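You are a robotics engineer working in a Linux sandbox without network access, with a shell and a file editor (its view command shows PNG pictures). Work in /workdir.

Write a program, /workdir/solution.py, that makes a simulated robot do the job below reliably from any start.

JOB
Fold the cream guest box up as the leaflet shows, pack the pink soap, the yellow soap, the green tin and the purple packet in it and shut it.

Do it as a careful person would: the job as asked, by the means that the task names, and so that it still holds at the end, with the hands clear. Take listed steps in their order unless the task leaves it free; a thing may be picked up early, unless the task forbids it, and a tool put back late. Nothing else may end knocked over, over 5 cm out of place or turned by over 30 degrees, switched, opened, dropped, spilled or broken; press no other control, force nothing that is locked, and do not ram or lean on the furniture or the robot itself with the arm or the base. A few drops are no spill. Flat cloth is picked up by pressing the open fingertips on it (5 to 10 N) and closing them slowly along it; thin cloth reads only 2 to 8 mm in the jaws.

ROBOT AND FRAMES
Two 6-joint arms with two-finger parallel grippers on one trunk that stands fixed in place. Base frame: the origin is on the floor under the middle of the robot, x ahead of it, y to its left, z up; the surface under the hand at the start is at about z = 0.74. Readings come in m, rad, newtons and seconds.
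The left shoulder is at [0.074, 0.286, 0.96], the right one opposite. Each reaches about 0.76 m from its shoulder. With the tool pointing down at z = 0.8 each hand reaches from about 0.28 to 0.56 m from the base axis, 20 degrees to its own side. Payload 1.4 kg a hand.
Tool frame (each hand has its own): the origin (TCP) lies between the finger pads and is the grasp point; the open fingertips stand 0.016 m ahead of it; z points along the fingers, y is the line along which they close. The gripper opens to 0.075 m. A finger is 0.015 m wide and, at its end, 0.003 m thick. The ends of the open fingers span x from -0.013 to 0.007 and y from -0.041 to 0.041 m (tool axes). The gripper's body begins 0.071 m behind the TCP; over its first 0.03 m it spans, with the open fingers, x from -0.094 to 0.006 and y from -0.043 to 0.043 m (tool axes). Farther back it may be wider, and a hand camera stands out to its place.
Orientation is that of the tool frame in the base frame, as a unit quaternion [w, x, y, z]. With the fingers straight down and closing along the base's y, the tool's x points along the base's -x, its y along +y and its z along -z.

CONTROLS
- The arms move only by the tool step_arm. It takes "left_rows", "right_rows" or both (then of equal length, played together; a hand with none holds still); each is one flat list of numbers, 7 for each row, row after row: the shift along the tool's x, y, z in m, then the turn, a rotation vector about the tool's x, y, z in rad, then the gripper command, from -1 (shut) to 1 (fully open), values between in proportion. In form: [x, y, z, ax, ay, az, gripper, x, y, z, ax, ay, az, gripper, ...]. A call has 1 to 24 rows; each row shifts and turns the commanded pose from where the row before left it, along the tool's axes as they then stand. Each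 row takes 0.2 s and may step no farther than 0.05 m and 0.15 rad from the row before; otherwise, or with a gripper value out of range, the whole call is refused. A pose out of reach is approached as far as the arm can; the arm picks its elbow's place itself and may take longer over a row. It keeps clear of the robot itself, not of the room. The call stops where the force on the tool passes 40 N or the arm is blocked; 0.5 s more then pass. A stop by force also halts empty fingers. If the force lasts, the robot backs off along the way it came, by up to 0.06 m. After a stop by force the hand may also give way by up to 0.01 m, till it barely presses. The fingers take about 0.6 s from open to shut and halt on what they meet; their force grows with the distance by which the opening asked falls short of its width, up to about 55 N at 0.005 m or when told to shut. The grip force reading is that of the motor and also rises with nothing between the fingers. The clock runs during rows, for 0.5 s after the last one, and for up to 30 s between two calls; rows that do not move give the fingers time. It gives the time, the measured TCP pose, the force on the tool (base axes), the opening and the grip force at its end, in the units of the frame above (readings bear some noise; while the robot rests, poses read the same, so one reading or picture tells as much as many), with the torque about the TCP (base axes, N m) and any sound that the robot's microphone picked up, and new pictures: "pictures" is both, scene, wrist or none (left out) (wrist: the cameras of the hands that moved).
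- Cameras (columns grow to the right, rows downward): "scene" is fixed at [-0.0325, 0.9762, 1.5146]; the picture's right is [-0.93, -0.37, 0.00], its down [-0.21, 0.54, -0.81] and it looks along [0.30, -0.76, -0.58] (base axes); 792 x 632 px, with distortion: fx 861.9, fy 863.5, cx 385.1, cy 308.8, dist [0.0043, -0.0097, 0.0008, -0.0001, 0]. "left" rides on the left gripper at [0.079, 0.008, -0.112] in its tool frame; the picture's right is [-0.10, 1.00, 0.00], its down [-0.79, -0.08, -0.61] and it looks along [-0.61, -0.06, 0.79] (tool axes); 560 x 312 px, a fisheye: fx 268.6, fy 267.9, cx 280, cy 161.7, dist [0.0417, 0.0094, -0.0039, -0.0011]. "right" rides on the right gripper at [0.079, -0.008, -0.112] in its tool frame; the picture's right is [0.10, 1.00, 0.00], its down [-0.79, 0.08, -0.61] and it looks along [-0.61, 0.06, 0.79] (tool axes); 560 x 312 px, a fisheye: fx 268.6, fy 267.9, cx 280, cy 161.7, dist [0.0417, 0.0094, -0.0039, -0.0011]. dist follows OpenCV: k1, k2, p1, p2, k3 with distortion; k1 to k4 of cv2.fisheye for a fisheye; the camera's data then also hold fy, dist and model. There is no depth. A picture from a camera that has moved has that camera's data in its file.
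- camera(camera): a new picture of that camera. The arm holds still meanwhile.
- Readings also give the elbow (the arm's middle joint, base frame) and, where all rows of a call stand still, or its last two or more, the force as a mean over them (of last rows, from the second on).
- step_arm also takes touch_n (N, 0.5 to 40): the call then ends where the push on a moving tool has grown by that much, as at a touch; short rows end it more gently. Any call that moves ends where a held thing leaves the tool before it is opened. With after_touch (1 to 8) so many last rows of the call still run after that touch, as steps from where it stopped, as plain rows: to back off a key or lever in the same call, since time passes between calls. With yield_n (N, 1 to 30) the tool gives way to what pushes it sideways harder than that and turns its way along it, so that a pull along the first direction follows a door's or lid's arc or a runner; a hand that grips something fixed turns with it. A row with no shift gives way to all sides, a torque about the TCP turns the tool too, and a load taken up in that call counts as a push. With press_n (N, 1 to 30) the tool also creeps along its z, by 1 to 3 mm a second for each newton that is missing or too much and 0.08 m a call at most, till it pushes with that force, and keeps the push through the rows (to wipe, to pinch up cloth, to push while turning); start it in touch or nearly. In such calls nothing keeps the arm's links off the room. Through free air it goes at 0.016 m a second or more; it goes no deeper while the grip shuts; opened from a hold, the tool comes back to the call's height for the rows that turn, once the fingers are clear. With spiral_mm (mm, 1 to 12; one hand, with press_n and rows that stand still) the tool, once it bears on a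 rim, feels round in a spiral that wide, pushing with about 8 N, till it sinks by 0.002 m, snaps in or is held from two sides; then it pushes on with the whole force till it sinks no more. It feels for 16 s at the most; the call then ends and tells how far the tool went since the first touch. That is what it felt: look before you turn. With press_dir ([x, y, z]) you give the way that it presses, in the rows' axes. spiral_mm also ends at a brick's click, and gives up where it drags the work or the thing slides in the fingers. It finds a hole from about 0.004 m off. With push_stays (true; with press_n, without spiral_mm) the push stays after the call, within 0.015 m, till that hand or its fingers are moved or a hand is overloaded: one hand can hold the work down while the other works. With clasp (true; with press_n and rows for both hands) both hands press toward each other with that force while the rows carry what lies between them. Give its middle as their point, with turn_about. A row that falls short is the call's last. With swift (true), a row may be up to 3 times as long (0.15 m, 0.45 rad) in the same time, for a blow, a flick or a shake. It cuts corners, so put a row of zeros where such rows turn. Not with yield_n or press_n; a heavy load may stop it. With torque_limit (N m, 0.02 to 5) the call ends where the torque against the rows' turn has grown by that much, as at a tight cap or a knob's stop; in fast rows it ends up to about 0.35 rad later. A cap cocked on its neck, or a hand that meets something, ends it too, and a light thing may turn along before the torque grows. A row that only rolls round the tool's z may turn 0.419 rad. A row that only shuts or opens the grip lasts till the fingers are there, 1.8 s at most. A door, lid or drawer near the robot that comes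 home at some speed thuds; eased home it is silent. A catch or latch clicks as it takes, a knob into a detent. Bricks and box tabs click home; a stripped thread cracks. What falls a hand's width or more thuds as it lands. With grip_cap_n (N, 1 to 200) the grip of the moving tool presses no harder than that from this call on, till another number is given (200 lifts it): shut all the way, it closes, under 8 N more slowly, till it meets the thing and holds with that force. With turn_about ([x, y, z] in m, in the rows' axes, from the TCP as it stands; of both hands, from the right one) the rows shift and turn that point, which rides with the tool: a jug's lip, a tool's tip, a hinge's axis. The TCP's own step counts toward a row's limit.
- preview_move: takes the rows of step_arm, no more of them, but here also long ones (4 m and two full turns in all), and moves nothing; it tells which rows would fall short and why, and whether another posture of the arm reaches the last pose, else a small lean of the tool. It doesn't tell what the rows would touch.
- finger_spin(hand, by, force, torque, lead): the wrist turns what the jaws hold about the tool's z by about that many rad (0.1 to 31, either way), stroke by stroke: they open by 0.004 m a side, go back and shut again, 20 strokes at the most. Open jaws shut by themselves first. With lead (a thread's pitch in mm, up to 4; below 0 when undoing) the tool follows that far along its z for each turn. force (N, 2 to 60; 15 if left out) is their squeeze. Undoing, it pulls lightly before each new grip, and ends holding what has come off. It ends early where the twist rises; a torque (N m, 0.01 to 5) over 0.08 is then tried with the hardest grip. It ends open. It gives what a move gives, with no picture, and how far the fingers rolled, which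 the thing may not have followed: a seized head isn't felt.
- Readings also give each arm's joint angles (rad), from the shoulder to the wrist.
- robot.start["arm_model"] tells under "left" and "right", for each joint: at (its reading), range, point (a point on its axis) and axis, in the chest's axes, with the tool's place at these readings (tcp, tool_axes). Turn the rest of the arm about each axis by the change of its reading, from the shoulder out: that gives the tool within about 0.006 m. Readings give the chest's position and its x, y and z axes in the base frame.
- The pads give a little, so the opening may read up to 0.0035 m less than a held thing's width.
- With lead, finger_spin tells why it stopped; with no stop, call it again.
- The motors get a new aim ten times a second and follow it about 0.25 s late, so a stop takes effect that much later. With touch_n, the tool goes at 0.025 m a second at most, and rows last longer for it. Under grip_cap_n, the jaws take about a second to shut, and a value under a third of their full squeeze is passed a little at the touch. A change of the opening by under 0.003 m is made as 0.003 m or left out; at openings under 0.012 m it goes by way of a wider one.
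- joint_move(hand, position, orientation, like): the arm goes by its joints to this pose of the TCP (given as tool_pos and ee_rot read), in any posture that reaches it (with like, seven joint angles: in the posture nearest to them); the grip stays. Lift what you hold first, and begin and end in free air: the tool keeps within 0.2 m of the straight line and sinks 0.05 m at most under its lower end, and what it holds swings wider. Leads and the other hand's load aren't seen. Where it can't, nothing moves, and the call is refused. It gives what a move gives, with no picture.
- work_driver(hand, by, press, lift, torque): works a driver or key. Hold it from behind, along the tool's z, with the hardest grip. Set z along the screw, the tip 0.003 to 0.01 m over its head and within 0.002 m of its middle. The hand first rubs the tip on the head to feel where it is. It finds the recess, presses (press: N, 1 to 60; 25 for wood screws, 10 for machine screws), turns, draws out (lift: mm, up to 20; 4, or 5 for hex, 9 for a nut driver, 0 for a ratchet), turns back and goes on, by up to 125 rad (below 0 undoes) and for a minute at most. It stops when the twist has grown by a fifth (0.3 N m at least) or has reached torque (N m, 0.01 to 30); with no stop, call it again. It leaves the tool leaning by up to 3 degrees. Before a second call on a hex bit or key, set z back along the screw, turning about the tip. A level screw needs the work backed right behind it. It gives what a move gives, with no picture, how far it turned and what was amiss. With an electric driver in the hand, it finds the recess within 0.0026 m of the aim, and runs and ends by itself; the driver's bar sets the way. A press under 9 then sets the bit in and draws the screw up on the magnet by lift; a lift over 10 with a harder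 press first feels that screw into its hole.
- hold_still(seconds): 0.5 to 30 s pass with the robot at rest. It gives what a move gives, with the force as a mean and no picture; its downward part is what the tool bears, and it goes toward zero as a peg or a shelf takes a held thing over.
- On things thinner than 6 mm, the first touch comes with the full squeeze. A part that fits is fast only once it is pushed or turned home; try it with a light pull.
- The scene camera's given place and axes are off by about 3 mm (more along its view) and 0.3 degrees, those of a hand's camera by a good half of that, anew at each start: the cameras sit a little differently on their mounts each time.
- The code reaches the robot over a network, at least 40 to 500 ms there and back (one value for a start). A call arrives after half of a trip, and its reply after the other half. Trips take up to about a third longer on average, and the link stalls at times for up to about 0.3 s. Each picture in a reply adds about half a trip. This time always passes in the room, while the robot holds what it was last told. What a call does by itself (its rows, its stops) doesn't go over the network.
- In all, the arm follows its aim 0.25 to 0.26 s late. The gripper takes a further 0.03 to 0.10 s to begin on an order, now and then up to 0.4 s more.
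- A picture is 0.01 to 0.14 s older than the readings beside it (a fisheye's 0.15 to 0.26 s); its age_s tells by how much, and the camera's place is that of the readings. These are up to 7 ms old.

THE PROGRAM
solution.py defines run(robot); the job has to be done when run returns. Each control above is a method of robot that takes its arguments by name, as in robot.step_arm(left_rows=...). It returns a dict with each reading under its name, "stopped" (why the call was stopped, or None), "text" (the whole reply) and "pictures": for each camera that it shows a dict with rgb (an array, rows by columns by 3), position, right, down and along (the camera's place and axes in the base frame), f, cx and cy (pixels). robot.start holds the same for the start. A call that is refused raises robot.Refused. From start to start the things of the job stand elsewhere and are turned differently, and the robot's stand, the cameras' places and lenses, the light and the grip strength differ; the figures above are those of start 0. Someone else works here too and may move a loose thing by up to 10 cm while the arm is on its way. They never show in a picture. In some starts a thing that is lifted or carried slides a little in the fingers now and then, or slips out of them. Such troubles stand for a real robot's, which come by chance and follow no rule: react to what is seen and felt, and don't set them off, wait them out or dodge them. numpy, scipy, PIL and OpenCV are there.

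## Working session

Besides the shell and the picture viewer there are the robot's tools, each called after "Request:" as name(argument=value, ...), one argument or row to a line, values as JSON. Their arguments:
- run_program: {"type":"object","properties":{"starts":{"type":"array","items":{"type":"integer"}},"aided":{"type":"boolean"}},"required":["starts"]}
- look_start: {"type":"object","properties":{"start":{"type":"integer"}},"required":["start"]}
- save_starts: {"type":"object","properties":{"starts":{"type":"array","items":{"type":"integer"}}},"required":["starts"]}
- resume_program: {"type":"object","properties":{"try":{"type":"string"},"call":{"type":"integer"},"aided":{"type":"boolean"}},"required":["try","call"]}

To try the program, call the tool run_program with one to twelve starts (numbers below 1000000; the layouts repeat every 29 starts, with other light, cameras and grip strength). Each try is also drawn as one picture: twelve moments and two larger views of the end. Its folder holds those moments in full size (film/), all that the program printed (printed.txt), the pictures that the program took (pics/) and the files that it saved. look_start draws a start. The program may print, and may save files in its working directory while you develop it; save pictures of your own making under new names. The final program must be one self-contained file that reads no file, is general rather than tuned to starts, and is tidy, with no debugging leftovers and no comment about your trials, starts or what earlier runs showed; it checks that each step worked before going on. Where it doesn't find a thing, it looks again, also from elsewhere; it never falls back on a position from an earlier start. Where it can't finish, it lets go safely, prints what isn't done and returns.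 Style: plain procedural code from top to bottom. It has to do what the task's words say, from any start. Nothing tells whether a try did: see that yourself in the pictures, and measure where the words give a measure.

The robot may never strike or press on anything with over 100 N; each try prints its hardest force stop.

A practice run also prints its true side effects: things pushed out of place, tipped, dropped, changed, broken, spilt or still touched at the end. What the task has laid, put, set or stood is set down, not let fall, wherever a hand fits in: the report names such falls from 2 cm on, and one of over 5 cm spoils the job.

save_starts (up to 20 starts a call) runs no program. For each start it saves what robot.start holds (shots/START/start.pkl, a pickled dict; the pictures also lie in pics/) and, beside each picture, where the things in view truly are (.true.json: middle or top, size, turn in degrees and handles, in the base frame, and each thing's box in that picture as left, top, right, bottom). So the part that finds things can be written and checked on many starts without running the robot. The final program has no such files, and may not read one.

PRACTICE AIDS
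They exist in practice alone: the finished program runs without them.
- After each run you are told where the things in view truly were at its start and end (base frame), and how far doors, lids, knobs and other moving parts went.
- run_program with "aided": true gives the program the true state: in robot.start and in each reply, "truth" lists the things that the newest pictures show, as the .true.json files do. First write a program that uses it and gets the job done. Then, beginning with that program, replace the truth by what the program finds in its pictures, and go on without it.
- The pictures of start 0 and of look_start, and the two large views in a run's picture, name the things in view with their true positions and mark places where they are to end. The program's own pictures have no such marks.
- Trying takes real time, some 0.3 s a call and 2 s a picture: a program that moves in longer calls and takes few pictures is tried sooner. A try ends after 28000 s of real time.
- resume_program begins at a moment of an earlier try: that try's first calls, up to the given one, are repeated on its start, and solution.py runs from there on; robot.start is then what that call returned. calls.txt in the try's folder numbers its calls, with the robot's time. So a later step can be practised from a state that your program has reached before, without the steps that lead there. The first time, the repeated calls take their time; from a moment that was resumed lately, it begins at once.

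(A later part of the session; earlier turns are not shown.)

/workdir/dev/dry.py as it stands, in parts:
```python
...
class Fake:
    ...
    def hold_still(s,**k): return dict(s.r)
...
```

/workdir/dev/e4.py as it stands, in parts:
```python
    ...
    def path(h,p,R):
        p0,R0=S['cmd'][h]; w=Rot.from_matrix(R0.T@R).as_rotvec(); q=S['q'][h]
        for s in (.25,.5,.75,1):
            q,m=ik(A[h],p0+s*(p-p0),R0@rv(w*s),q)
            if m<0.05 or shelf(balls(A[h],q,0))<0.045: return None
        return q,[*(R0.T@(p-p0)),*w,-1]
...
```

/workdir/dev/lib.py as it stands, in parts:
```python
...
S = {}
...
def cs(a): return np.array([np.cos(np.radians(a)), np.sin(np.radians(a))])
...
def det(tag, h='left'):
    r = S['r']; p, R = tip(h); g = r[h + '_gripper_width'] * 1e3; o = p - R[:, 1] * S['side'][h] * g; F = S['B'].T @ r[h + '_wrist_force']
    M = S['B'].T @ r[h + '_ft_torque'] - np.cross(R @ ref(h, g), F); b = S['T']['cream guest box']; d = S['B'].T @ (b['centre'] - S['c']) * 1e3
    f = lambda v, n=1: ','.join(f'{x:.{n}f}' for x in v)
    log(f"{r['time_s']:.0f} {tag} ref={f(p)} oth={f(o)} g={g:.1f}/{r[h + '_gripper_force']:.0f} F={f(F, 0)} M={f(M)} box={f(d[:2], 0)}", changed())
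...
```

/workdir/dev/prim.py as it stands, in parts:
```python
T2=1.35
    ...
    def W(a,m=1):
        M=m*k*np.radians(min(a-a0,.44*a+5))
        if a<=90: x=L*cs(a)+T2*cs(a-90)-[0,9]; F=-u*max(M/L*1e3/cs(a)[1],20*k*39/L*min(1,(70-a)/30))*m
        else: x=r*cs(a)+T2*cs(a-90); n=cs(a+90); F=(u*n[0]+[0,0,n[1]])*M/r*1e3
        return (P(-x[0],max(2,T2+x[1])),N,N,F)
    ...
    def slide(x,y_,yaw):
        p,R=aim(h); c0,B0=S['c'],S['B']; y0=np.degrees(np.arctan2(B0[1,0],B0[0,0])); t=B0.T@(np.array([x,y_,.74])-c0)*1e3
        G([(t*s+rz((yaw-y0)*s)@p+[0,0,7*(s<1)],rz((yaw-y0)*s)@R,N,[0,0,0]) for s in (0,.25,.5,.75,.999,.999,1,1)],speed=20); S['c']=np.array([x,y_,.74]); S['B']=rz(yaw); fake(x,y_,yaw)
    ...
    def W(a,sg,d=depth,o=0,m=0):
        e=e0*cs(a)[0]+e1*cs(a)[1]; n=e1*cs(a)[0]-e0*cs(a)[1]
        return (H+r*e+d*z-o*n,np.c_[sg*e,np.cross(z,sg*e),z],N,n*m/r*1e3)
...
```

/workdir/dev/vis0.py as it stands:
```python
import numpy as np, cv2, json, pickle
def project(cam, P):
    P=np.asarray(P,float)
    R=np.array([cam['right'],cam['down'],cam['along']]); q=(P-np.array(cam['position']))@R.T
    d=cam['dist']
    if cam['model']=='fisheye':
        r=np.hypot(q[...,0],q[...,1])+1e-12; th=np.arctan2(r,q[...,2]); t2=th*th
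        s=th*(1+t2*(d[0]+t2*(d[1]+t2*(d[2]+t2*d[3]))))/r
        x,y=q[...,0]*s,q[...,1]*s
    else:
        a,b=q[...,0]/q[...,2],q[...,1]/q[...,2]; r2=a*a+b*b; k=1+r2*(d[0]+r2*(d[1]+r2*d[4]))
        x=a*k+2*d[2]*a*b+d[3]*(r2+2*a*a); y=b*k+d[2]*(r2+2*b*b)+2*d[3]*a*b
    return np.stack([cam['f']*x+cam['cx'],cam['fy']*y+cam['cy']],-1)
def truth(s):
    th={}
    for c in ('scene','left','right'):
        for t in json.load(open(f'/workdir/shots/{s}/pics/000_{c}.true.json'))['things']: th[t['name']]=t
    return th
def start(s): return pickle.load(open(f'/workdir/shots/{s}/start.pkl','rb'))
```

```bash
cd /workdir && cat dev/prim.py; cat dev/e7.py; cat dev/e8.py; cat dev/mk.sh dev/lg.sh dev/dry.py
```

```text
T2=1.35
def flapfns(h,o,out,yaw):
    u=np.r_[cs(out),0]; S['side'][h]=-np.sign(att(yaw)[:,1]@u)
    return lambda d,z=2.7:np.r_[o,z]-d*u
def up(h,z=60):
    p=aim(h)[0]; go(**{h:[([p[0],p[1],max(z,p[2])],N,N,[0,0,0])]})
def most(h,p,yaw,out,sg,top):
    q=ik(S['true'][h],S['c']+S['B']@p/1e3,S['B']@att(yaw),Q0+[0,0,0,0,0,np.radians(yaw)*.7])[0]; best=0
    for l in range(0,top+1,2):
        R=S['B']@att(yaw,sg*l,out); q,m=ik(S['true'][h],S['c']+S['B']@p/1e3-R@ref(h,30),R,q)
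        if m<.1 or shelf(balls(S['true'][h],q,30))<.012: break
        best=l
    return best
def pinch(h,name,o,out,yaw,L,press=26,d=4.5):
    frame(); P=flapfns(h,o,out,yaw); G=lambda w,**k:go(**{h:w},**k); g=L+d; lean=most(h,P(d),yaw,out,-1,34)
    R=lambda g,l=0:att(yaw,np.degrees(2.3/g)-l,out); B=np.r_[-1.2*cs(out),0]
    travel(h,P(d+5,62),R(g+10),g+10); G([(P(d+5,11),)],speed=25)
    G([(P(d+5),),(N,N,N,[0,0,-4]),(N,),(P(d+2),R(g+4),g+4),(P(d),R(g),g,B+[0,0,-4]),(N,),(N,),(N,N,N,B+[0,0,-press]),(N,)],speed=4); f0=S['r'][h+'_gripper_force']
    ok=G([(N,N,g-4),(N,),(N,)])
    if ok and G([(N,R(g,lean+3),N,B+[0,0,-24])],turn=4):
        det(f'lift {lean}',h); G([(N,R(g,lean-17))])
    G([(N,N,g+8),(N,),(N,N,N,[0,0,0]),(P(d,30),)])
def turn_up(h,name,o,out,yaw,L,a0):
    frame(); P=flapfns(h,o,out,yaw); S['side'][h]*=-1; G=lambda w,**k:go(**{h:w},**k); l0=most(h,P(-L-14,25),yaw,out,1,36); l1=most(h,P(15,25),yaw,out,-1,20); t=np.tan(np.radians(l0))
    e=L*cs(a0)+T2*cs(a0-90)+[0,T2]; Q=lambda c,z:P(-(e[0]+(z-e[1])*t+c),z); r=L-(e[1]-2)/cs(l0)[0]
    travel(h,Q(7,e[1]+18),att(yaw,l0,out),36 if l0<20 else 26); G([(Q(7,10),)]); G([(Q(7,5),),(Q(-2,2),),(N,)],speed=5)
    W=lambda a,g=0,f=0:(P(-r*cs(a)[0],T2+r*cs(a)[1]),att(yaw,90-a,out),g,[0,0,-f]); k=L-r; w=[]
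    for g in (15,8,0):
        a=max(a0,np.degrees(np.arctan2(k,g))-l0); x=L*cs(a)-k*cs(90-l0); w.append((P(-x[0],T2+x[1]),N,g))
    G(w+[(N,)]*3); det('grip',h)
    if S['r'][h+'_gripper_width']<.0005 and ang(name)<40: G([(N,N,30)]); return
    G([W(a,0,a/150) for a in np.linspace(90-l0,90+l1,9)[1:]]+[(N,)])
    G([W(a) for a in (90+l1*.6,90+l1*.3,90)]+[(P(-27,r),N,36),(N,),(P(-27,58),)])
def pin(h,p,R,f=20):
    frame(); S['side'][h]=0; go(**{h:[([*p,70],R,0),([*p,12],)]}); go(**{h:[([*p,2.7],),(N,N,N,[0,0,-3]),(N,N,N,[0,0,-f])]},speed=5); show('pin',h)
def unpin(h):
    p=aim(h)[0]; go(**{h:[(N,N,N,[0,0,0]),([p[0],p[1],70],)]})
def swing(h,name,o,out,yaw,L,k,a0,top):
    frame(); P=flapfns(h,o,out,yaw); S['side'][h]*=-1; G=lambda w,**k:go(**{h:w},**k); r=L-9; u=np.r_[cs(out),0]
    def W(a,m=1):
        M=m*k*np.radians(min(a-a0,.44*a+5))
        if a<=90: x=L*cs(a)+T2*cs(a-90)-[0,9]; F=-u*max(M/L*1e3/cs(a)[1],20*k*39/L*min(1,(70-a)/30))*m
        else: x=r*cs(a)+T2*cs(a-90); n=cs(a+90); F=(u*n[0]+[0,0,n[1]])*M/r*1e3
        return (P(-x[0],max(2,T2+x[1])),N,N,F)
    e=L*cs(a0)[0]+8; z=W(a0)[0][2]
    travel(h,P(-e,65),att(yaw,5,out),50); G([(N,),(P(-e,z+8),)],speed=20); G([(P(-e,z),),W(a0,0),W(a0),(N,)],speed=5)
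    G([W(a) for a in np.linspace(a0,90,9)[1:]]+[(N,)]); det('90',h)
    G([W(a) for a in np.linspace(90,top,8)[1:]]+[(N,)]); p,_,_,F=W(top); det(f'top {p} {F}',h)
    for i in range(3):
        dz=tip(h)[0][2]-p[2]
        if dz<1: break
        F=F-[0,0,min(dz,4)]; G([(N,N,N,F),(N,)]); det('more',h)
    G([W(a,m) for a,m in zip(np.linspace(top,90,4)[1:],(.67,.33,0))]+[(P(-14,r),),(P(-14,60),)]); show('swung')
def bend(sg,poses,top=140,y=0,h='left'):
    frame(); S['side'][h]=0; G=lambda w,**k:go(**{h:w},**k); r=24; out=90-90*sg; e=39*cs(ang('left side' if sg<0 else 'right side'))[0]
    W=lambda a,g=0,f=1:([sg*(86.5+r*cs(a)[0]),y,T2+r*cs(a)[1]],att(-90,90-a,out),g,[0,0,-f])
    travel(h,[sg*(86.5+e/2+3),y,62],att(-90),e+30); G([(N,),([sg*(86.5+e/2+3),y,r+T2],),W(90,8,0),(N,),W(90,0,0),(N,),(N,),(N,)],speed=12); det('hold',h)
    def slide(x,y_,yaw):
        p,R=aim(h); c0,B0=S['c'],S['B']; y0=np.degrees(np.arctan2(B0[1,0],B0[0,0])); t=B0.T@(np.array([x,y_,.74])-c0)*1e3
        G([(t*s+rz((yaw-y0)*s)@p+[0,0,7*(s<1)],rz((yaw-y0)*s)@R,N,[0,0,0]) for s in (0,.25,.5,.75,.999,.999,1,1)],speed=20); S['c']=np.array([x,y_,.74]); S['B']=rz(yaw); fake(x,y_,yaw)
    if poses: slide(*poses[0])
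    G([W(a,0,a/80) for a in np.linspace(90,top,7)[1:]]+[(N,)]); det('bent',h); S['robot'].hold_still(seconds=14)
    G([W(a) for a in np.linspace(top,90,7)[1:]])
    if poses: slide(*poses[1])
    G([(N,N,24,[0,0,0]),(N,),(N,),([sg*86.5,y,62],)]); show('set')
def margin(h,poses,gap=10):
    best=-9
    for j6 in (-1.2,1.2):
        q=Q0+[0,0,0,0,0,j6]; worst=9
        for p,R in poses:
            R=S['B']@R; q,m=ik(S['true'][h],S['c']+S['B']@p/1e3-R@ref(h,gap),R,q); worst=min(worst,m)
        best=max(best,worst)
    return best
def travel(h,p,R,gap):
    if h in S.get('lost',()): S['lost'].remove(h); sync(h)
    Rw=S['B']@R; q0=S['q'][h]
    q1=max((ik(S['true'][h],S['c']+S['B']@np.array(p)/1e3-Rw@ref(h,gap),Rw,Q0+[0,0,0,0,0,j]) for j in (-1.2,1.2)),key=lambda x:x[1])[0]; p0=aim(h)[0]
    go(**{h:[(p0*(1-s)+np.array(p)*s,tobox(h,q0*(1-s)+q1*s,gap)[1] if s<1 else R,gap) for s in (.25,.5,.75,1)]})
def twist(h,H,e0,e1,z,r,depth,top,gap,shift,a0=0,k=0.03,clear=14):
    frame(); S['side'][h]=0; G=lambda w,**k:go(**{h:w},**k); H,e0,e1,z=[np.array(v,float) for v in (H,e0,e1,z)]
    def W(a,sg,d=depth,o=0,m=0):
        e=e0*cs(a)[0]+e1*cs(a)[1]; n=e1*cs(a)[0]-e0*cs(a)[1]
        return (H+r*e+d*z-o*n,np.c_[sg*e,np.cross(z,sg*e),z],N,n*m/r*1e3)
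    ms={sg:margin(h,[W(a,sg)[:2] for a in np.linspace(a0,top,7)]) for sg in (-1,1)}; sg=max(ms,key=ms.get)
    travel(h,*W(a0,sg,-clear-15,shift)[:2],gap); G([W(a0,sg,-clear,shift),(N,)]+[W(a0,sg,depth,shift),(N,),W(a0,sg)[:2]+(8,),(N,),(N,N,0),(N,),(N,),(N,)],speed=12)
    G([W(a,sg) for a in np.linspace(a0,top,11)[1:]]+[(N,)]*12); det('top',h)
    G([W(a,sg) for a in np.linspace(top,top-62,5)[1:]]+[(N,N,18),(N,),(N,),W(top-62,sg,-clear-15)])
def ear(sx,sy,top=146):
    lean=38*cs(ang('left side' if sx<0 else 'right side'))[0]
    twist('left',[86.5*sx,63*sy,38.85],[0,sy,0],[-sx,0,0],[0,0,-1],38 if sy<0 else 34,19,top,lean+26,lean/2+3,a0=8)

def sync(*hs):
    if type(S['robot']).__name__=='Fake': return
    for h in hs:
        r=S['r']; p=list(r[h+'_tool_pos']); q=list(r[h+'_ee_rot'])
        S['r']=S['robot'].joint_move(hand=h,position=p,orientation=q,like=list(r[h+'_joint angles'])); note(S['r'])
        S['cmd'][h]=(np.array(p),quat(q)); S['q'][h]=read_q(h)+S['off'][h]
def fr(lean,pitch=10): return rx(lean)@ry(-pitch)@DOWN
def chain(f,w,i,r,o=0):
    p=np.array([66.5,T2])+39.1*cs(f)+6.8*cs(f+w)+r*cs(f+w+i)+o*cs(f+w+i-90); return np.array([0,-p[0],p[1]])
def front_up(h='right'):
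    frame(); out=-90; yaw=0; L=45.4; a0=ang('wall top')+ang('inner wall'); P=flapfns(h,[0,-105.6],out,yaw); S['side'][h]*=-1; G=lambda w,**k:go(**{h:w},**k); l0=40; t=np.tan(np.radians(l0))
    e=L*cs(a0)+T2*cs(a0-90)+[0,T2]; Q=lambda c,z:P(-(e[0]+(z-e[1])*t+c),z); r=L-(e[1]-2)/cs(l0)[0]
    travel(h,Q(7,70),fr(l0),26); G([(Q(7,10),)]); G([(Q(7,5),),(Q(-2,2),),(N,)],speed=5); det(f'under {r:.0f}',h); k=L-r; w=[]
    for g in (15,8,0):
        a=max(a0,np.degrees(np.arctan2(k,g))-l0); x=L*cs(a)-k*cs(90-l0); w.append((P(-x[0],T2+x[1]),N,g))
    G(w+[(N,)]*3); det('grip',h)
    def W(f,t,m=0): return (chain(f,(t-f)*.5,(t-f)*.5,r-6.8),fr(90-t,10),N,m*np.r_[0,cs(f)[::-1]])
    S['shut'][h]=True; V=lambda t:W(0,t)[:3]+([0,0,-20],); U=lambda t:(chain(0,t-14,14,r-6.8),fr(90-t,10),N,[0,1,0]); G([U(55),U(74),(N,)]); det('wt',h); G([V(74),V(102),(N,),(N,)]); det('rolled',h)
    G([W(0,98),W(15,96,6),W(30,94,6),W(50,92,5),W(70,90,4),W(84,88,4),(N,)]); det('up',h)
    G([W(65,90,2),W(42,90,0)]); S['shut'][h]=False; G([(N,N,20),(N,),(N,),(chain(42,24,24,55),)]); show('let go')
def front_in(h='right'):
    frame(); flapfns(h,[0,0],-90,0); G=lambda w,**k:go(**{h:w},**k); f0=ang('front wall'); w0=ang('wall top'); i0=ang('inner wall'); r=32; X=np.array([-10,0,0])
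    def W(f,w,i,lean,gap,mf,mi,o=T2):
        p=chain(f,w,i,r,o); a=p-[0,-66.5,T2]; b=p-chain(f,w,0,0)
        F=np.linalg.solve([[a[2],-a[1]],[b[2],-b[1]]],[mf,mi]) if mf else mi/r*cs(f+w+i)[::-1]
        return (p+X,fr(lean,20),gap,np.r_[0,F])
    G([(X+chain(f0,w0,i0,55,12),fr(32,20),40),W(f0,w0,i0,32,40,0,0,12)])
    G([W(f0,w0,i0,32,42,0,0),W(65,w0+6,i0+6,32,42,0,35),W(80,w0+12,i0+12,32,42,0,80),W(83,55,45,30,44,150,180),(N,)],speed=10); det('c',h); zc=44; f=7
    for i in range(14):
        z=tip(h)[0][2]
        if z<21: break
        zt=z-5; c=np.sqrt(max(0,r*r-(43-zt)**2)); zc-=7
        G([(X+[0,-61+c,zc],fr(np.clip((zt-22)*1.3,0,30),20),c+12,[0,-1-(43-zt)/12,-f])]); det('dn',h)
    G([(X+[0,-57,tip(h)[0][2]-3],fr(0,20),11,[0,0,-5]),(N,),(N,N,3),(N,),(N,)],speed=5); det('shut',h)
    G([(N,N,N,[0,0,-1]),(N,N,16),(N,),(N,)]); show('open'); S['side'][h]=0; G([(N,N,30,[0,0,0]),(N,)]); show('wide'); G([(X+[0,-63,70],)]); show('clear'); look('scene')
def stand(*A):
    for i in range(7):
        a=ang(A[1])
        if a>35: return
        if a<13: pinch(*A); up(A[0],30)
        else: turn_up(*A,a)
    raise RuntimeError('stand')
def main(robot):
    A=('left','left side',[-86.5,0],180,-90,39.3); B=('left','right side',[86.5,0],0,-90,39.3)
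    stand(*A); bend(-1,[(.315,.18,0),(.37,.15,0)],142,35); stand(*B); bend(1,[],141)
    pin('right',[-28,-138],att(-15,45,-105),16); ear(1,-1,147); ear(1,1,147); ear(-1,1,147); unpin('right')
    pin('right',[70,-138],att(15,48,-85),16); ear(-1,-1,147); unpin('right'); travel('right',[0,-330,150],att(0),30)
    travel('left',[-15,-100,70],att(0),50)
    for i in range(3):
        if ang('wall top')<5: pinch('left','wall top',[-15,-105.6],-90,0,45.4); up('left',70); show('pinched')
    pin('left',[-20,15],att(0,25,90),22); front_up(); look('scene'); front_in()
KEY=0.41
def main(robot):
    fake(.366,.134,-6); look('scene'); sync(*HANDS)
    pin('left',[-20,15],att(0,25,90),22); front_up(); front_in()
cd /workdir; cat dev/lib.py dev/prim.py dev/$1.py > solution.py; timeout 100 python3 dev/dry.py ${2:-0} | tail -${3:-12}
for d in runs/$1*; do echo $d; sed -E 's/ oth=[^ ]*//; s/ M=[^ ]*//' $d/log.txt | cut -c1-${3:-150} | tail -n ${2:-30}; done
import sys,os; sys.path.insert(0,'/workdir/dev')
from vis0 import start,truth,project
exec(open('/workdir/solution.py').read())
class Fake:
    dry=1
    def __init__(s,n):
        s.start=start(n) if isinstance(n,int) else pickle.load(open(n,'rb'))
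        if 'truth' not in s.start: s.start['truth']=list(truth(n).values())
        s.r=dict(s.start); s.r['text']=''; s.arm=load_arms(s.start); s.n=0
        s.q={h:np.array(s.r[h+'_joint angles'])[JN] for h in HANDS}; s.c={h:(np.array(s.r[h+'_tool_pos']),quat(s.r[h+'_ee_rot'])) for h in HANDS}; s.g={h:s.r[h+'_gripper_width']*1e3 for h in HANDS}
    def step_arm(s,**kw):
        rows={h:np.reshape(kw[h+'_rows'],(-1,7)) for h in HANDS if h+'_rows' in kw}; n=len(list(rows.values())[0]); s.n+=1; m=np.ones(5)
        qe={h:ik(s.arm[h],*S['cmd'][h],S['q'][h])[0] for h in HANDS}
        for i in range(n):
            for h in rows:
                r=rows[h][i]; p,R=s.c[h]; s.c[h]=(p+R@r[:3],R@rv(r[3:6])); s.q[h]=ik(s.arm[h],*s.c[h],s.q[h])[0]; s.g[h]=(r[6]+1)*37.5
                if np.linalg.norm(r[:3])>.05 or np.linalg.norm(r[3:6])>.15: print('REFUSED',s.n,h,r)
            a,b=[balls(S['true'][h],S['plan'][h].pop(0) if h in rows else S['q'][h],s.g[h]) for h in HANDS]
            ac,bc=[balls(s.arm[h],s.q[h],s.g[h]) for h in HANDS]
            m=np.minimum(m,[min(apart(a,b),apart(ac,bc)+.006),min(shelf(a),shelf(ac)-.01),min(shelf(b),shelf(bc)-.01)]+[(c[:,2]-c[:,3])[c[:,3]>.011].min()-.74 for c in (a,b)])
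        if m.min()<0.008: print('call',s.n,'arms,shelfL,shelfR,tableL,tableR',m*1e3,[aim(h)[0] for h in HANDS])
        for h in HANDS:
            pp,RR=fk(s.arm[h],S['q'][h]-S['off'][h])[:2]; x=Rot.from_matrix(RR).as_quat(); s.r[h+'_tool_pos']=pp; s.r[h+'_ee_rot']=np.roll(x,1); s.r[h+'_joint angles']=np.insert(s.q[h],2,0); s.r[h+'_gripper_width']=s.g[h]/1e3
        s.r['time_s']+=n*.2+.8; return dict(s.r)
    def hold_still(s,**k): return dict(s.r)
    def camera(s,camera):
        if camera=='scene': print('q',[np.degrees(s.q[h]).round() for h in HANDS],'apart',round(1e3*apart(*[balls(s.arm[h],s.q[h],s.g[h]) for h in HANDS])))
        return {}
def log(*a):
    if a[0]=='LIMIT': print(*a)
if __name__=='__main__':
    SEQ=iter([0,18,50]*20); ang=lambda n:{"front wall":45,"wall top":18 if sys._getframe(1).f_code.co_name=="front_up" else 13,"inner wall":0 if sys._getframe(1).f_code.co_name=="front_up" else 37,"back wall":45,"lid":0}.get(n,5 if sys._getframe(1).f_code.co_name=="main" else 76) if sys._getframe(1).f_code.co_name!="stand" else next(SEQ)
    os.chdir('/tmp'); f=Fake(int(sys.argv[1]) if sys.argv[1].isdigit() else '/workdir/'+sys.argv[1]); run(f); print('calls',f.n,'time',round(f.r['time_s']))
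```

View /workdir/start0/pics/000_scene.png

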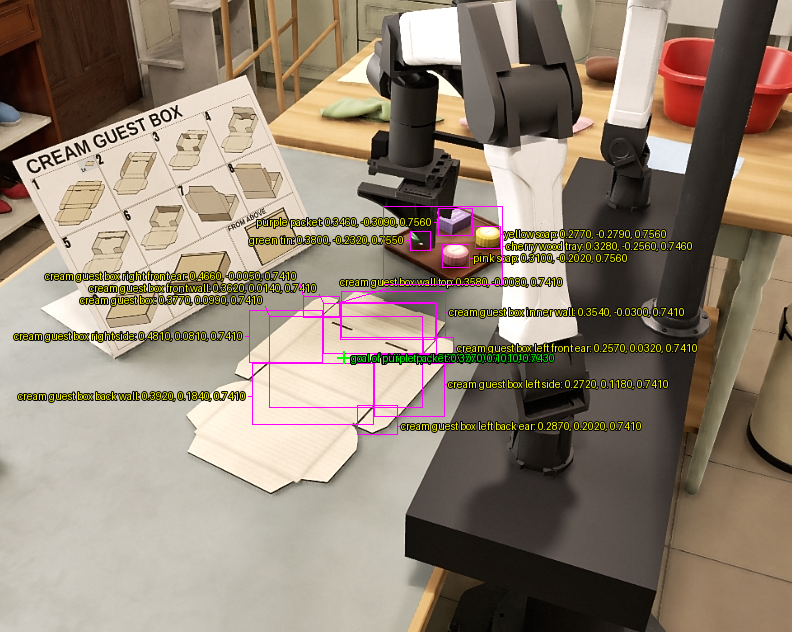

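```bash
cd /workdir && sh dev/lg.sh 045 60 170; sh dev/lg.sh 046 30 170; ls runs/045_start6 runs/045_start6/pics
```

```text
runs/045_start6
119 pin r:-29.4,-139.3,3.1 F-0,-1,18 LS=83 RS=83
136 top ref=67.0,-39.6,19.0 g=2.5/51 F=1,-4,1 box=6,0 RS=90 rfe=138 FW=-4 IW=2
155 top ref=59.7,39.2,18.5 g=2.5/51 F=-1,3,2 box=-4,1 RS=88 rfe=78 rbe=136 FW=0 IW=0
173 top ref=-66.7,30.8,19.2 g=2.2/51 F=1,-1,-1 box=-1,-0 LS=89 RS=83 lbe=147 rbe=77 FW=-3 IW=2
185 pin r:69.9,-136.9,3.5 F0,1,16 LS=83 lbe=83 FW=-1
199 top ref=-65.4,-34.3,18.1 g=2.2/51 F=1,-1,-2 box=-0,1 LS=90 lfe=146 FW=-3
220 lift 34 ref=-15.9,-98.2,3.6 g=46.8/5 F=-0,-3,24 box=1,1 LS=81 lfe=82 FW=-0 WT=30 IW=15
224 pinched WT=11 IW=1
228 pin l:-19.8,17.8,4.2 F-1,0,26 
233 under 36 ref=1.2,-146.2,2.7 g=27.0/0 F=-2,-3,2 box=0,0 
235 grip ref=0.3,-131.4,28.5 g=2.5/20 F=1,-1,0 box=0,0 FW=6 WT=28 IW=13
239 rolled ref=0.1,-110.4,30.5 g=2.2/51 F=-1,-1,13 box=0,0 FW=-0 WT=17 IW=81
242 up ref=-1.7,-81.0,72.3 g=2.2/52 F=-1,-3,-1 box=0,0 RS=79 lfe=85 rfe=85 FW=72 WT=7 IW=10
245 let go lfe=82 rfe=78 FW=34 WT=12 IW=36
249 b [-46.4  57.9] [ 1.2 -3. ] ref=-0.4,-49.6,54.8 g=40.0/0 F=1,-0,2 box=0,0 RS=78 lfe=89 rfe=89 FW=86 WT=21 IW=58
251 c [-39.6  47.1] [ 0.3 -5.9] ref=-0.4,-44.3,43.4 g=40.0/1 F=-2,-3,8 box=0,0 LS=80 lfe=97 rfe=96 FW=92 WT=28 IW=76
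252 d [-42.   31.6] [-0.3 -6.5] ref=0.1,-40.5,39.5 g=34.6/0 F=-1,-3,9 box=0,0 IW=82
254 e [-50.2  21.8] [-1.5 -8.1] ref=0.8,-45.9,34.4 g=23.8/12 F=-1,-2,15 box=0,0 RS=80 lfe=90 rfe=90 FW=89 WT=22 IW=104
256 g [-59.7  16.5] [-0. -0.] ref=0.3,-50.3,32.4 g=19.1/43 F=-1,-6,6 box=0,0 LS=82 RS=82 IW=113
257 shut ref=0.3,-51.5,32.2 g=17.3/34 F=-2,-5,8 box=0,0 WT=24 IW=116
259 down ref=-1.0,-54.9,31.6 g=12.2/41 F=0,-4,26 box=0,0 LS=85 RS=85 WT=30 IW=124
262 open FW=87 WT=24 IW=114
runs/046_start6
230 pin l:-19.3,17.4,4.2 F0,1,26 LS=81 RS=83 lfe=82 rfe=78 lbe=83 rbe=77 WT=11
235 under 36 ref=1.4,-144.7,2.7 g=27.0/0 F=-1,-1,1 box=0,0 
237 grip ref=-0.0,-132.0,27.8 g=2.9/16 F=-1,-2,1 box=0,0 FW=6 WT=28 IW=13
239 wt ref=-0.5,-119.7,37.7 g=2.5/15 F=-2,-3,2 box=0,0 FW=8 WT=49 IW=15
242 rolled ref=-0.6,-106.9,31.3 g=2.2/51 F=-0,-2,18 box=0,0 FW=-0 WT=32 IW=70
245 up ref=-1.7,-84.7,70.1 g=2.2/51 F=1,-3,-2 box=0,0 RS=80 rfe=83 FW=66 WT=15 IW=10
248 let go rfe=78 FW=31 WT=24 IW=32
253 c ref=-10.4,-39.1,44.0 g=43.2/1 F=0,-1,6 box=0,0 RS=81 lfe=90 rfe=103 FW=86 WT=45 IW=57
254 dn ref=-10.5,-35.1,39.8 g=43.2/1 F=-2,-3,9 box=0,0 RS=84 lfe=98 rfe=111 FW=92
255 dn ref=-10.5,-35.5,38.8 g=42.8/1 F=-2,-4,12 box=0,0 IW=60
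255 dn ref=-10.5,-35.2,37.9 g=42.8/0 F=-1,-5,15 box=0,0 IW=62
256 dn ref=-9.7,-32.7,35.5 g=42.8/0 F=-2,-5,16 box=0,0 RS=86 IW=64
   !! ['stopped in row 1 (right hand): the force on the tool passed its limit at 45 N (the readings are from after the stop); the commanded pose is now the measured one']
ERR stopped
runs/045_start6:
calls.txt
film
film.png
log.txt
pics
printed.txt
solution.py

runs/045_start6/pics:
058_scene.json
058_scene.png
120_scene.json
120_scene.png
123_scene.json
123_scene.png
125_scene.json
125_scene.png
126_scene.json
126_scene.png
131_scene.json
131_scene.png
```

```bash
cd /workdir && python3 -c "
import sys; sys.path.insert(0,'dev')
from vis0 import *
for k,v in truth(6).items():
    print({a:b for a,b in v.items() if a not in ('box',)})
" | cut -c1-330; cat runs/046_start6/printed.txt | head -20; cat dev/fitcal.py
```

```text
{'name': 'cream guest box', 'centre': [0.41, 0.105, 0.741], 'size': [0.173, 0.133, 0.003], 'yaw': 7.0, 'tilt': 0, 'foot_top_z': [0.74, 0.743]}
{'name': 'pink soap', 'centre': [0.299, -0.165, 0.756], 'size': [0.043, 0.043, 0.022], 'yaw': -81.0, 'tilt': 0, 'foot_top_z': [0.745, 0.767]}
{'name': 'cream guest box inside', 'top': [0.409, 0.107, 0.743], 'size': [0.146, 0.096], 'yaw': 7.0}
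{'name': 'yellow soap', 'centre': [0.313, -0.248, 0.756], 'size': [0.043, 0.043, 0.022], 'yaw': -81.0, 'tilt': 0, 'foot_top_z': [0.745, 0.767]}
{'name': 'green tin', 'centre': [0.374, -0.153, 0.755], 'size': [0.042, 0.042, 0.021], 'yaw': -81.0, 'tilt': 0, 'foot_top_z': [0.745, 0.766]}
{'name': 'purple packet', 'centre': [0.388, -0.236, 0.756], 'size': [0.05, 0.034, 0.022], 'yaw': -81.0, 'tilt': 0, 'foot_top_z': [0.745, 0.767]}
{'name': 'cream guest box left side', 'centre': [0.304, 0.093, 0.741], 'moves': 'turns', 'axis': [-0.12, 0.99, 0.0], 'pivot': [0.324, 0.095, 0.741], 'now': 0.0, 'shut_open': [90.0, 0.0]}
{'name': 'cream guest box left front ear', 'centre': [0.315, 0.006, 0.741], 'handles': [[0.325, -0.011, 0.741]], 'moves': 'turns', 'axis': [-0.99, -0.12, 0.0], 'pivot': [0.311, 0.03, 0.741], 'now': -0.0, 'shut_open': [90.0, 0.0]}
{'name': 'cream guest box left back ear', 'centre': [0.294, 0.178, 0.741], 'handles': [[0.3, 0.195, 0.741]], 'moves': 'turns', 'axis': [0.99, 0.12, 0.0], 'pivot': [0.296, 0.155, 0.741], 'now': 0.0, 'shut_open': [90.0, 0.0]}
{'name': 'cream guest box front wall', 'centre': [0.42, 0.02, 0.741], 'moves': 'turns', 'axis': [-0.99, -0.12, 0.0], 'pivot': [0.417, 0.039, 0.741], 'now': -0.0, 'shut_open': [90.0, 0.0]}
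{'name': 'cream guest box wall top', 'centre': [0.422, -0.003, 0.741], 'moves': 'turns', 'axis': [-0.99, -0.12, 0.0], 'pivot': [0.422, 0.001, 0.741], 'now': -0.0, 'shut_open': [90.0, 0.0]}
{'name': 'cream guest box inner wall', 'centre': [0.425, -0.025, 0.741], 'handles': [[0.426, -0.036, 0.741]], 'moves': 'turns', 'axis': [-0.99, -0.12, 0.0], 'pivot': [0.423, -0.006, 0.741], 'now': 0.0, 'shut_open': [90.0, 0.0]}
{'name': 'cream guest box back wall', 'centre': [0.399, 0.191, 0.741], 'moves': 'turns', 'axis': [0.99, 0.12, 0.0], 'pivot': [0.402, 0.171, 0.741], 'now': -0.0, 'shut_open': [90.0, 0.0]}
{'name': 'cherry wood tray', 'centre': [0.343, -0.2, 0.746], 'size': [0.19, 0.17, 0.012], 'yaw': -81.0, 'tilt': 0, 'foot_top_z': [0.74, 0.752]}
{'name': 'cream guest box left lid wing', 'centre': [0.294, 0.262, 0.741], 'handles': [[0.284, 0.27, 0.741]], 'moves': 'turns', 'axis': [-0.12, 0.99, 0.0], 'pivot': [0.308, 0.262, 0.741], 'now': 0.0, 'shut_open': [90.0, 0.0]}
{'name': 'cream guest box lid', 'centre': [0.39, 0.271, 0.741], 'moves': 'turns', 'axis': [0.99, 0.12, 0.0], 'pivot': [0.397, 0.21, 0.741], 'now': 0.0, 'shut_open': [90.0, 0.0]}
import sys; sys.path.insert(0,'/workdir/dev')
from vis0 import *
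exec(open('/workdir/dev/base.py').read()); exec(open('/workdir/dev/kin.py').read())
from scipy.ndimage import map_coordinates
HALF=[(0,-151),(30.5,-151),(32,-154),(64,-154),(65.5,-151),(81,-151),(84.5,-112.4),(84.5,-107),(88,-107),(89.5,-107),(89.5,-115),(114,-115),(124,-96),(124,-64.5),(126,-64.5),(126,64.5),(124,64.5),(124,90),(114.5,109),(89.5,109),(83.3,109),(83.3,112),(94,116),(102,124),(113.3,144),(113.3,210.5),(83.3,222),(83.3,229.5),(76.5,229.5),(66.5,259),(0,259)]
POLY=np.array(HALF+[(-x,y) for x,y in HALF[-2:0:-1]])/1e3
def samples(POLY,step=0.004):
    P=[];N=[];I=[]
    for i in range(len(POLY)):
        a,b=POLY[i],POLY[(i+1)%len(POLY)]; L=np.linalg.norm(b-a)
        if L<0.009: continue
        t=(b-a)/L
        for s in np.linspace(0.003,L-0.003,max(2,int(L/step))):
            P.append(a+t*s);N.append([t[1],-t[0]]);I.append(i)
    return np.array(P),np.array(N),np.array(I)
PS,NS,IS=samples(POLY)
def moved(cam,x):
    R=rv(x[3:]); c=dict(cam); c['position']=cam['position']+x[:3]
    for k in ('right','down','along'): c[k]=R@cam[k]
    return c
def fit(cam,c,yaw,dbg=None):
    Rb=rz(yaw); P=np.c_[PS,0*PS[:,0]]@Rb.T+[c[0],c[1],0.7427]; N=np.c_[NS,0*PS[:,0]]@Rb.T
    g=cv2.GaussianBlur(cam['rgb'][...,:2].astype(np.float32).mean(2),(0,0),0.6)
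    dark=cv2.dilate(cv2.morphologyEx((g<55).astype(np.uint8),cv2.MORPH_OPEN,np.ones((5,5))),np.ones((9,9)))
    gb=cv2.GaussianBlur(g,(0,0),1.5)
    def px(c_):
        u=project(c_,P); n=project(c_,P+N*0.001)-u; t=project(c_,P+np.cross([0,0,1],N)*0.001)-u
        m=np.c_[t[:,1],-t[:,0]]; m/=np.linalg.norm(m,axis=1)[:,None]; sc=(m*n).sum(1); m*=np.sign(sc)[:,None]; return u,m,abs(sc)
    at=lambda im,u:map_coordinates(im,[u[...,1],u[...,0]],order=1,mode='nearest')
    best=(-1,0)
    for a in np.radians(np.arange(-6,7,2)):
        c1=moved(cam,np.r_[0,0,0,cam['along']*a]); u,m,_=px(c1); u=u[::3];m=m[::3]
        d=np.stack(np.meshgrid(np.arange(-36,37,2),np.arange(-36,37,2)),-1).reshape(-1,1,2)
        sc=(np.clip(at(gb,u+d-3*m)-at(gb,u+d+3*m),-10,20)*(at(dark,u+d)==0)).sum(1); i=sc.argmax()
        if sc[i]>best[0]: best=(sc[i],moved(c1,np.r_[0,0,0,(-c1['down']*d[i,0,0]+c1['right']*d[i,0,1])/cam['f']]))
    c1=best[1]
    for rad in (10,8,6,4,3,3,3,2.5,2.5,2.5):
        u,m,scale=px(c1); s=np.arange(-rad-1,rad+1.01,0.25)
        pr=at(g,u[:,None]+s[None,:,None]*m[:,None]); gr=pr[:,:-6]-pr[:,6:]; gr=cv2.GaussianBlur(gr,(9,1),1.5); k=gr.argmax(1); kk=np.clip(k,1,gr.shape[1]-2); ii=np.arange(len(k)); a_,b_,c_=gr[ii,kk-1],gr[ii,kk],gr[ii,kk+1]; off=s[3:-3][k]+0.25*np.clip(0.5*(a_-c_)/(a_-2*b_+c_-1e-9),-.5,.5)
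        ok=(gr.max(1)>6)&(k>0)&(k<gr.shape[1]-1)&(at(dark,u)==0)&(u[:,0]>4)&(u[:,0]<555)&(u[:,1]>4)&(u[:,1]<307)
        J=np.stack([((project(moved(c1,e*1e-5),P)-u)*m).sum(1)/1e-5 for e in np.eye(6)],1); x=np.zeros(6)
        for _ in range(8):
            r=off-J@x; w=ok/(1+(r/(rad*0.2))**2); H=J.T@(J*w[:,None]); x=np.linalg.solve(H+np.diag([1e4]*3+[100]*3),J.T@(w*off))
        c1=moved(c1,x)
    if dbg is not None:
        im=cv2.resize(cam['rgb'][...,::-1],None,fx=2,fy=2)
        for p in project(cam,P): cv2.circle(im,tuple((p*2+.5).astype(int)),1,(255,0,0),-1)
        for p,o in zip(project(c1,P),w): cv2.circle(im,tuple((p*2+.5).astype(int)),1,(0,255,0) if o>.3 else (0,0,255),-1)
        dbg.append(im)
    facing=((c1['position']-P)*N).sum(1)>0
    return c1,(w>0.3).sum(),np.median(abs(r[ok])),H,(r/scale,w>0.1,facing)
if __name__=='__main__':
    out=[];dbg=[];RES=[]
    for s in (0,6,26,7):
        st,data=pickle.load(open(f'runs/004_start{s}/cal.pkl','rb')); arms=load_arms(st)
        b=[t for t in st['truth'] if t['name']=='cream guest box'][0]
        for i,(h,cmd,r) in enumerate(data):
            cam=r['pictures'][h]; c1,n,res,H,rr=fit(cam,b['centre'],b['yaw'],dbg if i==3 else None); RES.append(rr)
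            A=np.array([cam[k] for k in ('right','down','along')]).T;B=np.array([c1[k] for k in ('right','down','along')]).T
            D=B@np.linalg.inv(A); p=np.array(r[h+'_tool_pos']);R=quat(r[h+'_ee_rot']); pt=c1['position']+D@(p-cam['position'])
            q=np.array(r[h+'_joint angles'])[JN]; pf,Rf,_,_=fk(arms[h],q); qt,_=ik(arms[h],pt,D@R,q)
            if 0: print(s,h,n,round(res,2),'dp',np.round((pt-p)*1e3,1),'dr',np.round(np.degrees(Rot.from_matrix(D).as_rotvec()),1),'fk',np.round(np.linalg.norm(pf-p)*1e3,1),'dq',np.round(np.degrees(qt-q),1))
            out.append(dict(s=s,h=h,n=n,res=res,p=p,R=R,pt=pt,Rt=D@R,q=q,cmd=cmd,arm=arms[h],H=H,cp=cam['position'],cpt=c1['position'],F=r[h+'_wrist_force'],T=r[h+'_ft_torque'],c=b['centre']))
    pickle.dump(out,open('v/cal.pkl','wb'))
    cv2.imwrite('v/a.jpg',cv2.resize(np.vstack([np.hstack(dbg[:2]),np.hstack(dbg[2:])]),None,fx=.7,fy=.7))
    r=np.array([x[0] for x in RES]);w=np.array([x[1] for x in RES]);f=np.array([x[2] for x in RES])
    for i in np.unique(IS):
        if i<len(HALF)-1:
            m=(IS==i)|(IS==len(POLY)-1-i); print(HALF[i],HALF[i+1],[round(float(np.median(r[:,m][(w&ff)[:,m]])),2) for ff in (f,~f)])
```

```bash
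cd /workdir && python3 - <<'E'
s=open('dev/prim.py').read()
old=s[s.index("    G([W(a,0,a/80) for a in np.linspace(90,top,7)[1:]]+[(N,)]); det('bent',h)"):s.index("    if poses: slide(*poses[1])")]
new='''    G([W(a,0,a/80) for a in np.linspace(90,top,7)[1:]]+[(N,)]); det('bent',h)
    def V(a,f,g=10):
        x=r*cs(a)+T2*cs(a-90)+g/2*cs(top+90); return ([sg*(86.5+x[0]),y,T2+x[1]],N,g,[-sg*f*.2,0,-f])
    G([V(top+2,7,0),V(top+4,8),(N,),(N,),V(144,16),V(148,24),(N,)]); det('over',h); S['robot'].hold_still(seconds=14)
    G([V(144,16),V(top+2,7),V(top,5,0),(N,),(N,)]+[W(a) for a in np.linspace(top,90,7)[1:]])
'''
s=s.replace(old,new)
s=s.replace("+[(N,)]*12); det('top',h)","+[(N,)]); det('top',h); S['robot'].hold_still(seconds=10)")
s=s.replace("det('wt',h); G([V(74),V(102),(N,),(N,)]); det('rolled',h)","det('wt',h); G([V(74),V(102),(N,),(N,)] if S['key']!=.41 else [U(100),(N,)]); det('rolled',h)")
open('dev/prim.py','w').write(s)
s=open('dev/e7.py').read()
s=s.replace("142,35","138,35").replace("[],141","[],138")
open('dev/e7.py','w').write(s)
E
sh dev/mk.sh e7 6
```

```text
q [array([  8.,  44., 116.,  24.,  73.,   7.]), array([48., 51., 60., 61., 95., 48.])] apart 87
q [array([  8.,  44., 116.,  24.,  73.,   7.]), array([ 54.,  48.,  70.,  49., 104.,  52.])] apart 51
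calls 89 time 229
```

Request:
run_program(
  starts=[6,0],
  aided=true,
)

```text
start 6: the program ran to its end; ended at 43 s after 19 calls; force stops 0; side effects: guest box left side is still touched; picture: runs/047_start6/film.png
truly, at the start (base frame, m): cream guest box middle [0.41, 0.105, 0.741], turned 7.0 degrees; pink soap middle [0.299, -0.165, 0.756], turned -81.0 degrees; cream guest box inside top [0.409, 0.107, 0.743], turned 7.0 degrees; yellow soap middle [0.313, -0.248, 0.756], turned -81.0 degrees; green tin middle [0.374, -0.153, 0.755], turned -81.0 degrees; purple packet middle [0.388, -0.236, 0.756], turned -81.0 degrees; cream guest box left side middle [0.304, 0.093, 0.741], turned to 0.0 degrees (shut 90.0, open 0.0); cream guest box left front ear middle [0.315, 0.006, 0.741], turned to -0.0 degrees (shut 90.0, open 0.0); cream guest box left back ear middle [0.294, 0.178, 0.741], turned to 0.0 degrees (shut 90.0, open 0.0); cream guest box front wall middle [0.42, 0.02, 0.741], turned to -0.0 degrees (shut 90.0, open 0.0); cream guest box wall top middle [0.422, -0.003, 0.741], turned to -0.0 degrees (shut 90.0, open 0.0); cream guest box inner wall middle [0.425, -0.025, 0.741], turned to 0.0 degrees (shut 90.0, open 0.0); cream guest box back wall middle [0.399, 0.191, 0.741], turned to -0.0 degrees (shut 90.0, open 0.0); cherry wood tray middle [0.343, -0.2, 0.746], turned -81.0 degrees; cream guest box left lid wing middle [0.294, 0.262, 0.741], turned to 0.0 degrees (shut 90.0, open 0.0); cream guest box lid middle [0.39, 0.271, 0.741], turned to 0.0 degrees (shut 90.0, open 0.0)
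truly, at the end (base frame, m): cream guest box middle [0.313, 0.178, 0.741], turned 0.0 degrees; pink soap middle [0.299, -0.165, 0.756], turned -81.0 degrees; cream guest box inside top [0.313, 0.18, 0.743], turned 0.0 degrees; yellow soap middle [0.313, -0.248, 0.756], turned -81.0 degrees; green tin middle [0.374, -0.153, 0.755], turned -81.0 degrees; purple packet middle [0.388, -0.236, 0.756], turned -81.0 degrees; cream guest box left side middle [0.23, 0.179, 0.761], turned to 98.7 degrees (shut 90.0, open 0.0); cream guest box left back ear middle [0.229, 0.264, 0.761], turned to -2.9 degrees (shut 90.0, open 0.0); cream guest box back wall middle [0.313, 0.265, 0.741], turned to -0.0 degrees (shut 90.0, open 0.0); cream guest box left front ear middle [0.228, 0.091, 0.761], turned to -2.9 degrees (shut 90.0, open 0.0); cream guest box left lid wing middle [0.217, 0.349, 0.742], turned to 0.0 degrees (shut 90.0, open 0.0); cream guest box lid middle [0.314, 0.346, 0.742], turned to 0.0 degrees (shut 90.0, open 0.0); cream guest box front wall middle [0.313, 0.092, 0.742], turned to 0.2 degrees (shut 90.0, open 0.0); cream guest box wall top middle [0.313, 0.069, 0.742], turned to 0.0 degrees (shut 90.0, open 0.0); cream guest box right side middle [0.419, 0.178, 0.742], turned to 1.1 degrees (shut 90.0, open 0.0); cream guest box right back ear middle [0.419, 0.264, 0.742], turned to 0.0 degrees (shut 90.0, open 0.0)
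truly, parts that move: cream guest box left side turns from 90 (shut) to 0 (open) degrees: 0 at the start, 0 to 136.6 on the way, 98.7 at the end; cream guest box left front ear turns from 90 (shut) to 0 (open) degrees: -0 at the start, -2.9 to -0 on the way, -2.9 at the end; cream guest box left back ear turns from 90 (shut) to 0 (open) degrees: 0 at the start, -2.9 to 0 on the way, -2.9 at the end; cream guest box front wall turns from 90 (shut) to 0 (open) degrees: -0 at the start, -0 to 0.2 on the way, 0.2 at the end; cream guest box wall top turns from 90 (shut) to 0 (open) degrees: -0 at the start, -0 to -0 on the way, 0 at the end; cream guest box inner wall turns from 90 (shut) to 0 (open) degrees: 0 at the start, 0 to 0 on the way, 0 at the end; cream guest box back wall turns from 90 (shut) to 0 (open) degrees: -0 at the start, -0 to 0.3 on the way, -0 at the end; cream guest box left lid wing turns from 90 (shut) to 0 (open) degrees: 0 at the start, 0 to 0 on the way, 0 at the end

start 0: the program ran to its end; ended at 49 s after 19 calls; force stops 0; side effects: guest box left side is still touched; picture: runs/047_start0/film.png
truly, at the start (base frame, m): cream guest box middle [0.377, 0.099, 0.741], turned -10.0 degrees; pink soap middle [0.31, -0.202, 0.756], turned -114.0 degrees; cream guest box inside top [0.377, 0.101, 0.743], turned -10.0 degrees; yellow soap middle [0.277, -0.279, 0.756], turned -114.0 degrees; green tin middle [0.38, -0.232, 0.755], turned -114.0 degrees; purple packet middle [0.346, -0.309, 0.756], turned -114.0 degrees; cream guest box left front ear middle [0.257, 0.032, 0.741], turned to -0.0 degrees (shut 90.0, open 0.0); cream guest box left side middle [0.272, 0.118, 0.741], turned to 0.0 degrees (shut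 90.0, open 0.0); cream guest box front wall middle [0.362, 0.014, 0.741], turned to -0.0 degrees (shut 90.0, open 0.0); cream guest box wall top middle [0.358, -0.008, 0.741], turned to -0.0 degrees (shut 90.0, open 0.0); cream guest box inner wall middle [0.354, -0.03, 0.741], turned to 0.0 degrees (shut 90.0, open 0.0); cherry wood tray middle [0.328, -0.256, 0.746], turned -114.0 degrees; cream guest box left back ear middle [0.287, 0.202, 0.741], turned to 0.0 degrees (shut 90.0, open 0.0); cream guest box back wall middle [0.392, 0.184, 0.741], turned to -0.0 degrees (shut 90.0, open 0.0); cream guest box right front ear middle [0.466, -0.005, 0.741], turned to -0.0 degrees (shut 90.0, open 0.0); cream guest box right side middle [0.481, 0.081, 0.741], turned to 0.0 degrees (shut 90.0, open 0.0)
truly, at the end (base frame, m): cream guest box middle [0.315, 0.18, 0.741], turned 0.0 degrees; pink soap middle [0.31, -0.202, 0.756], turned -114.0 degrees; cream guest box inside top [0.315, 0.182, 0.743], turned 0.0 degrees; yellow soap middle [0.277, -0.279, 0.756], turned -114.0 degrees; green tin middle [0.38, -0.232, 0.755], turned -114.0 degrees; purple packet middle [0.346, -0.309, 0.756], turned -114.0 degrees; cream guest box left side middle [0.231, 0.18, 0.761], turned to 97.5 degrees (shut 90.0, open 0.0); cream guest box left back ear middle [0.23, 0.266, 0.761], turned to -2.7 degrees (shut 90.0, open 0.0); cream guest box back wall middle [0.315, 0.266, 0.741], turned to 0.0 degrees (shut 90.0, open 0.0); cream guest box left front ear middle [0.23, 0.093, 0.761], turned to -2.5 degrees (shut 90.0, open 0.0); cream guest box left lid wing middle [0.218, 0.35, 0.742], turned to 0.0 degrees (shut 90.0, open 0.0); cream guest box lid middle [0.315, 0.347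, 0.741], turned to -0.0 degrees (shut 90.0, open 0.0); cream guest box front wall middle [0.315, 0.094, 0.742], turned to 0.0 degrees (shut 90.0, open 0.0); cream guest box wall top middle [0.315, 0.071, 0.742], turned to 0.0 degrees (shut 90.0, open 0.0); cream guest box right side middle [0.421, 0.18, 0.742], turned to 0.6 degrees (shut 90.0, open 0.0); cream guest box right back ear middle [0.421, 0.266, 0.742], turned to 0.8 degrees (shut 90.0, open 0.0)
truly, parts that move: cream guest box left front ear turns from 90 (shut) to 0 (open) degrees: -0 at the start, -2.5 to -0 on the way, -2.5 at the end; cream guest box left side turns from 90 (shut) to 0 (open) degrees: 0 at the start, 0 to 137.6 on the way, 97.5 at the end; cream guest box front wall turns from 90 (shut) to 0 (open) degrees: -0 at the start, -0 to -0 on the way, 0 at the end; cream guest box wall top turns from 90 (shut) to 0 (open) degrees: -0 at the start, -0 to -0 on the way, 0 at the end; cream guest box inner wall turns from 90 (shut) to 0 (open) degrees: 0 at the start, 0 to 0 on the way, 0 at the end; cream guest box left back ear turns from 90 (shut) to 0 (open) degrees: 0 at the start, -2.7 to 0 on the way, -2.7 at the end; cream guest box back wall turns from 90 (shut) to 0 (open) degrees: -0 at the start, -0 to 0.8 on the way, 0 at the end; cream guest box right front ear turns from 90 (shut) to 0 (open) degrees: -0 at the start, -0 to -0 on the way, -0 at the end
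```

```bash
cd /workdir && sh dev/lg.sh 047 45 150
```

```text
runs/047_start0
14 lift 34 ref=-82.5,0.2,5.3 g=41.5/6 F=-3,1,25 box=-1,-0 LS=43
27 grip ref=-90.8,-0.3,30.0 g=2.6/20 F=-0,1,-0 box=5,-0 LS=72
37 hold ref=-73.6,34.8,32.1 g=2.0/55 F=1,-1,6 box=16,-3 LS=86
44 bent ref=-66.6,37.2,23.0 g=2.0/55 F=-2,1,7 box=-1,0 LS=138 lfe=-2 lbe=-3
   !! ['stopped in row 17 (left hand): the arm was blocked (hand on something outside); the commanded pose is now the measured one']
ERR stopped
runs/047_start6
12 lift 34 ref=-81.7,0.7,5.2 g=41.4/6 F=-4,2,26 box=-1,0 LS=42
23 grip ref=-99.9,0.4,26.4 g=2.9/30 F=-0,0,-1 box=10,1 
32 hold ref=-76.8,33.9,33.3 g=2.5/31 F=1,1,3 box=15,-3 LS=83
38 bent ref=-67.6,35.6,24.3 g=2.2/51 F=-1,0,3 box=-4,-2 LS=137 lfe=-2 lbe=-2
   !! ['stopped in row 17 (left hand): the arm was blocked (hand on something outside); the commanded pose is now the measured one']
ERR stopped
```

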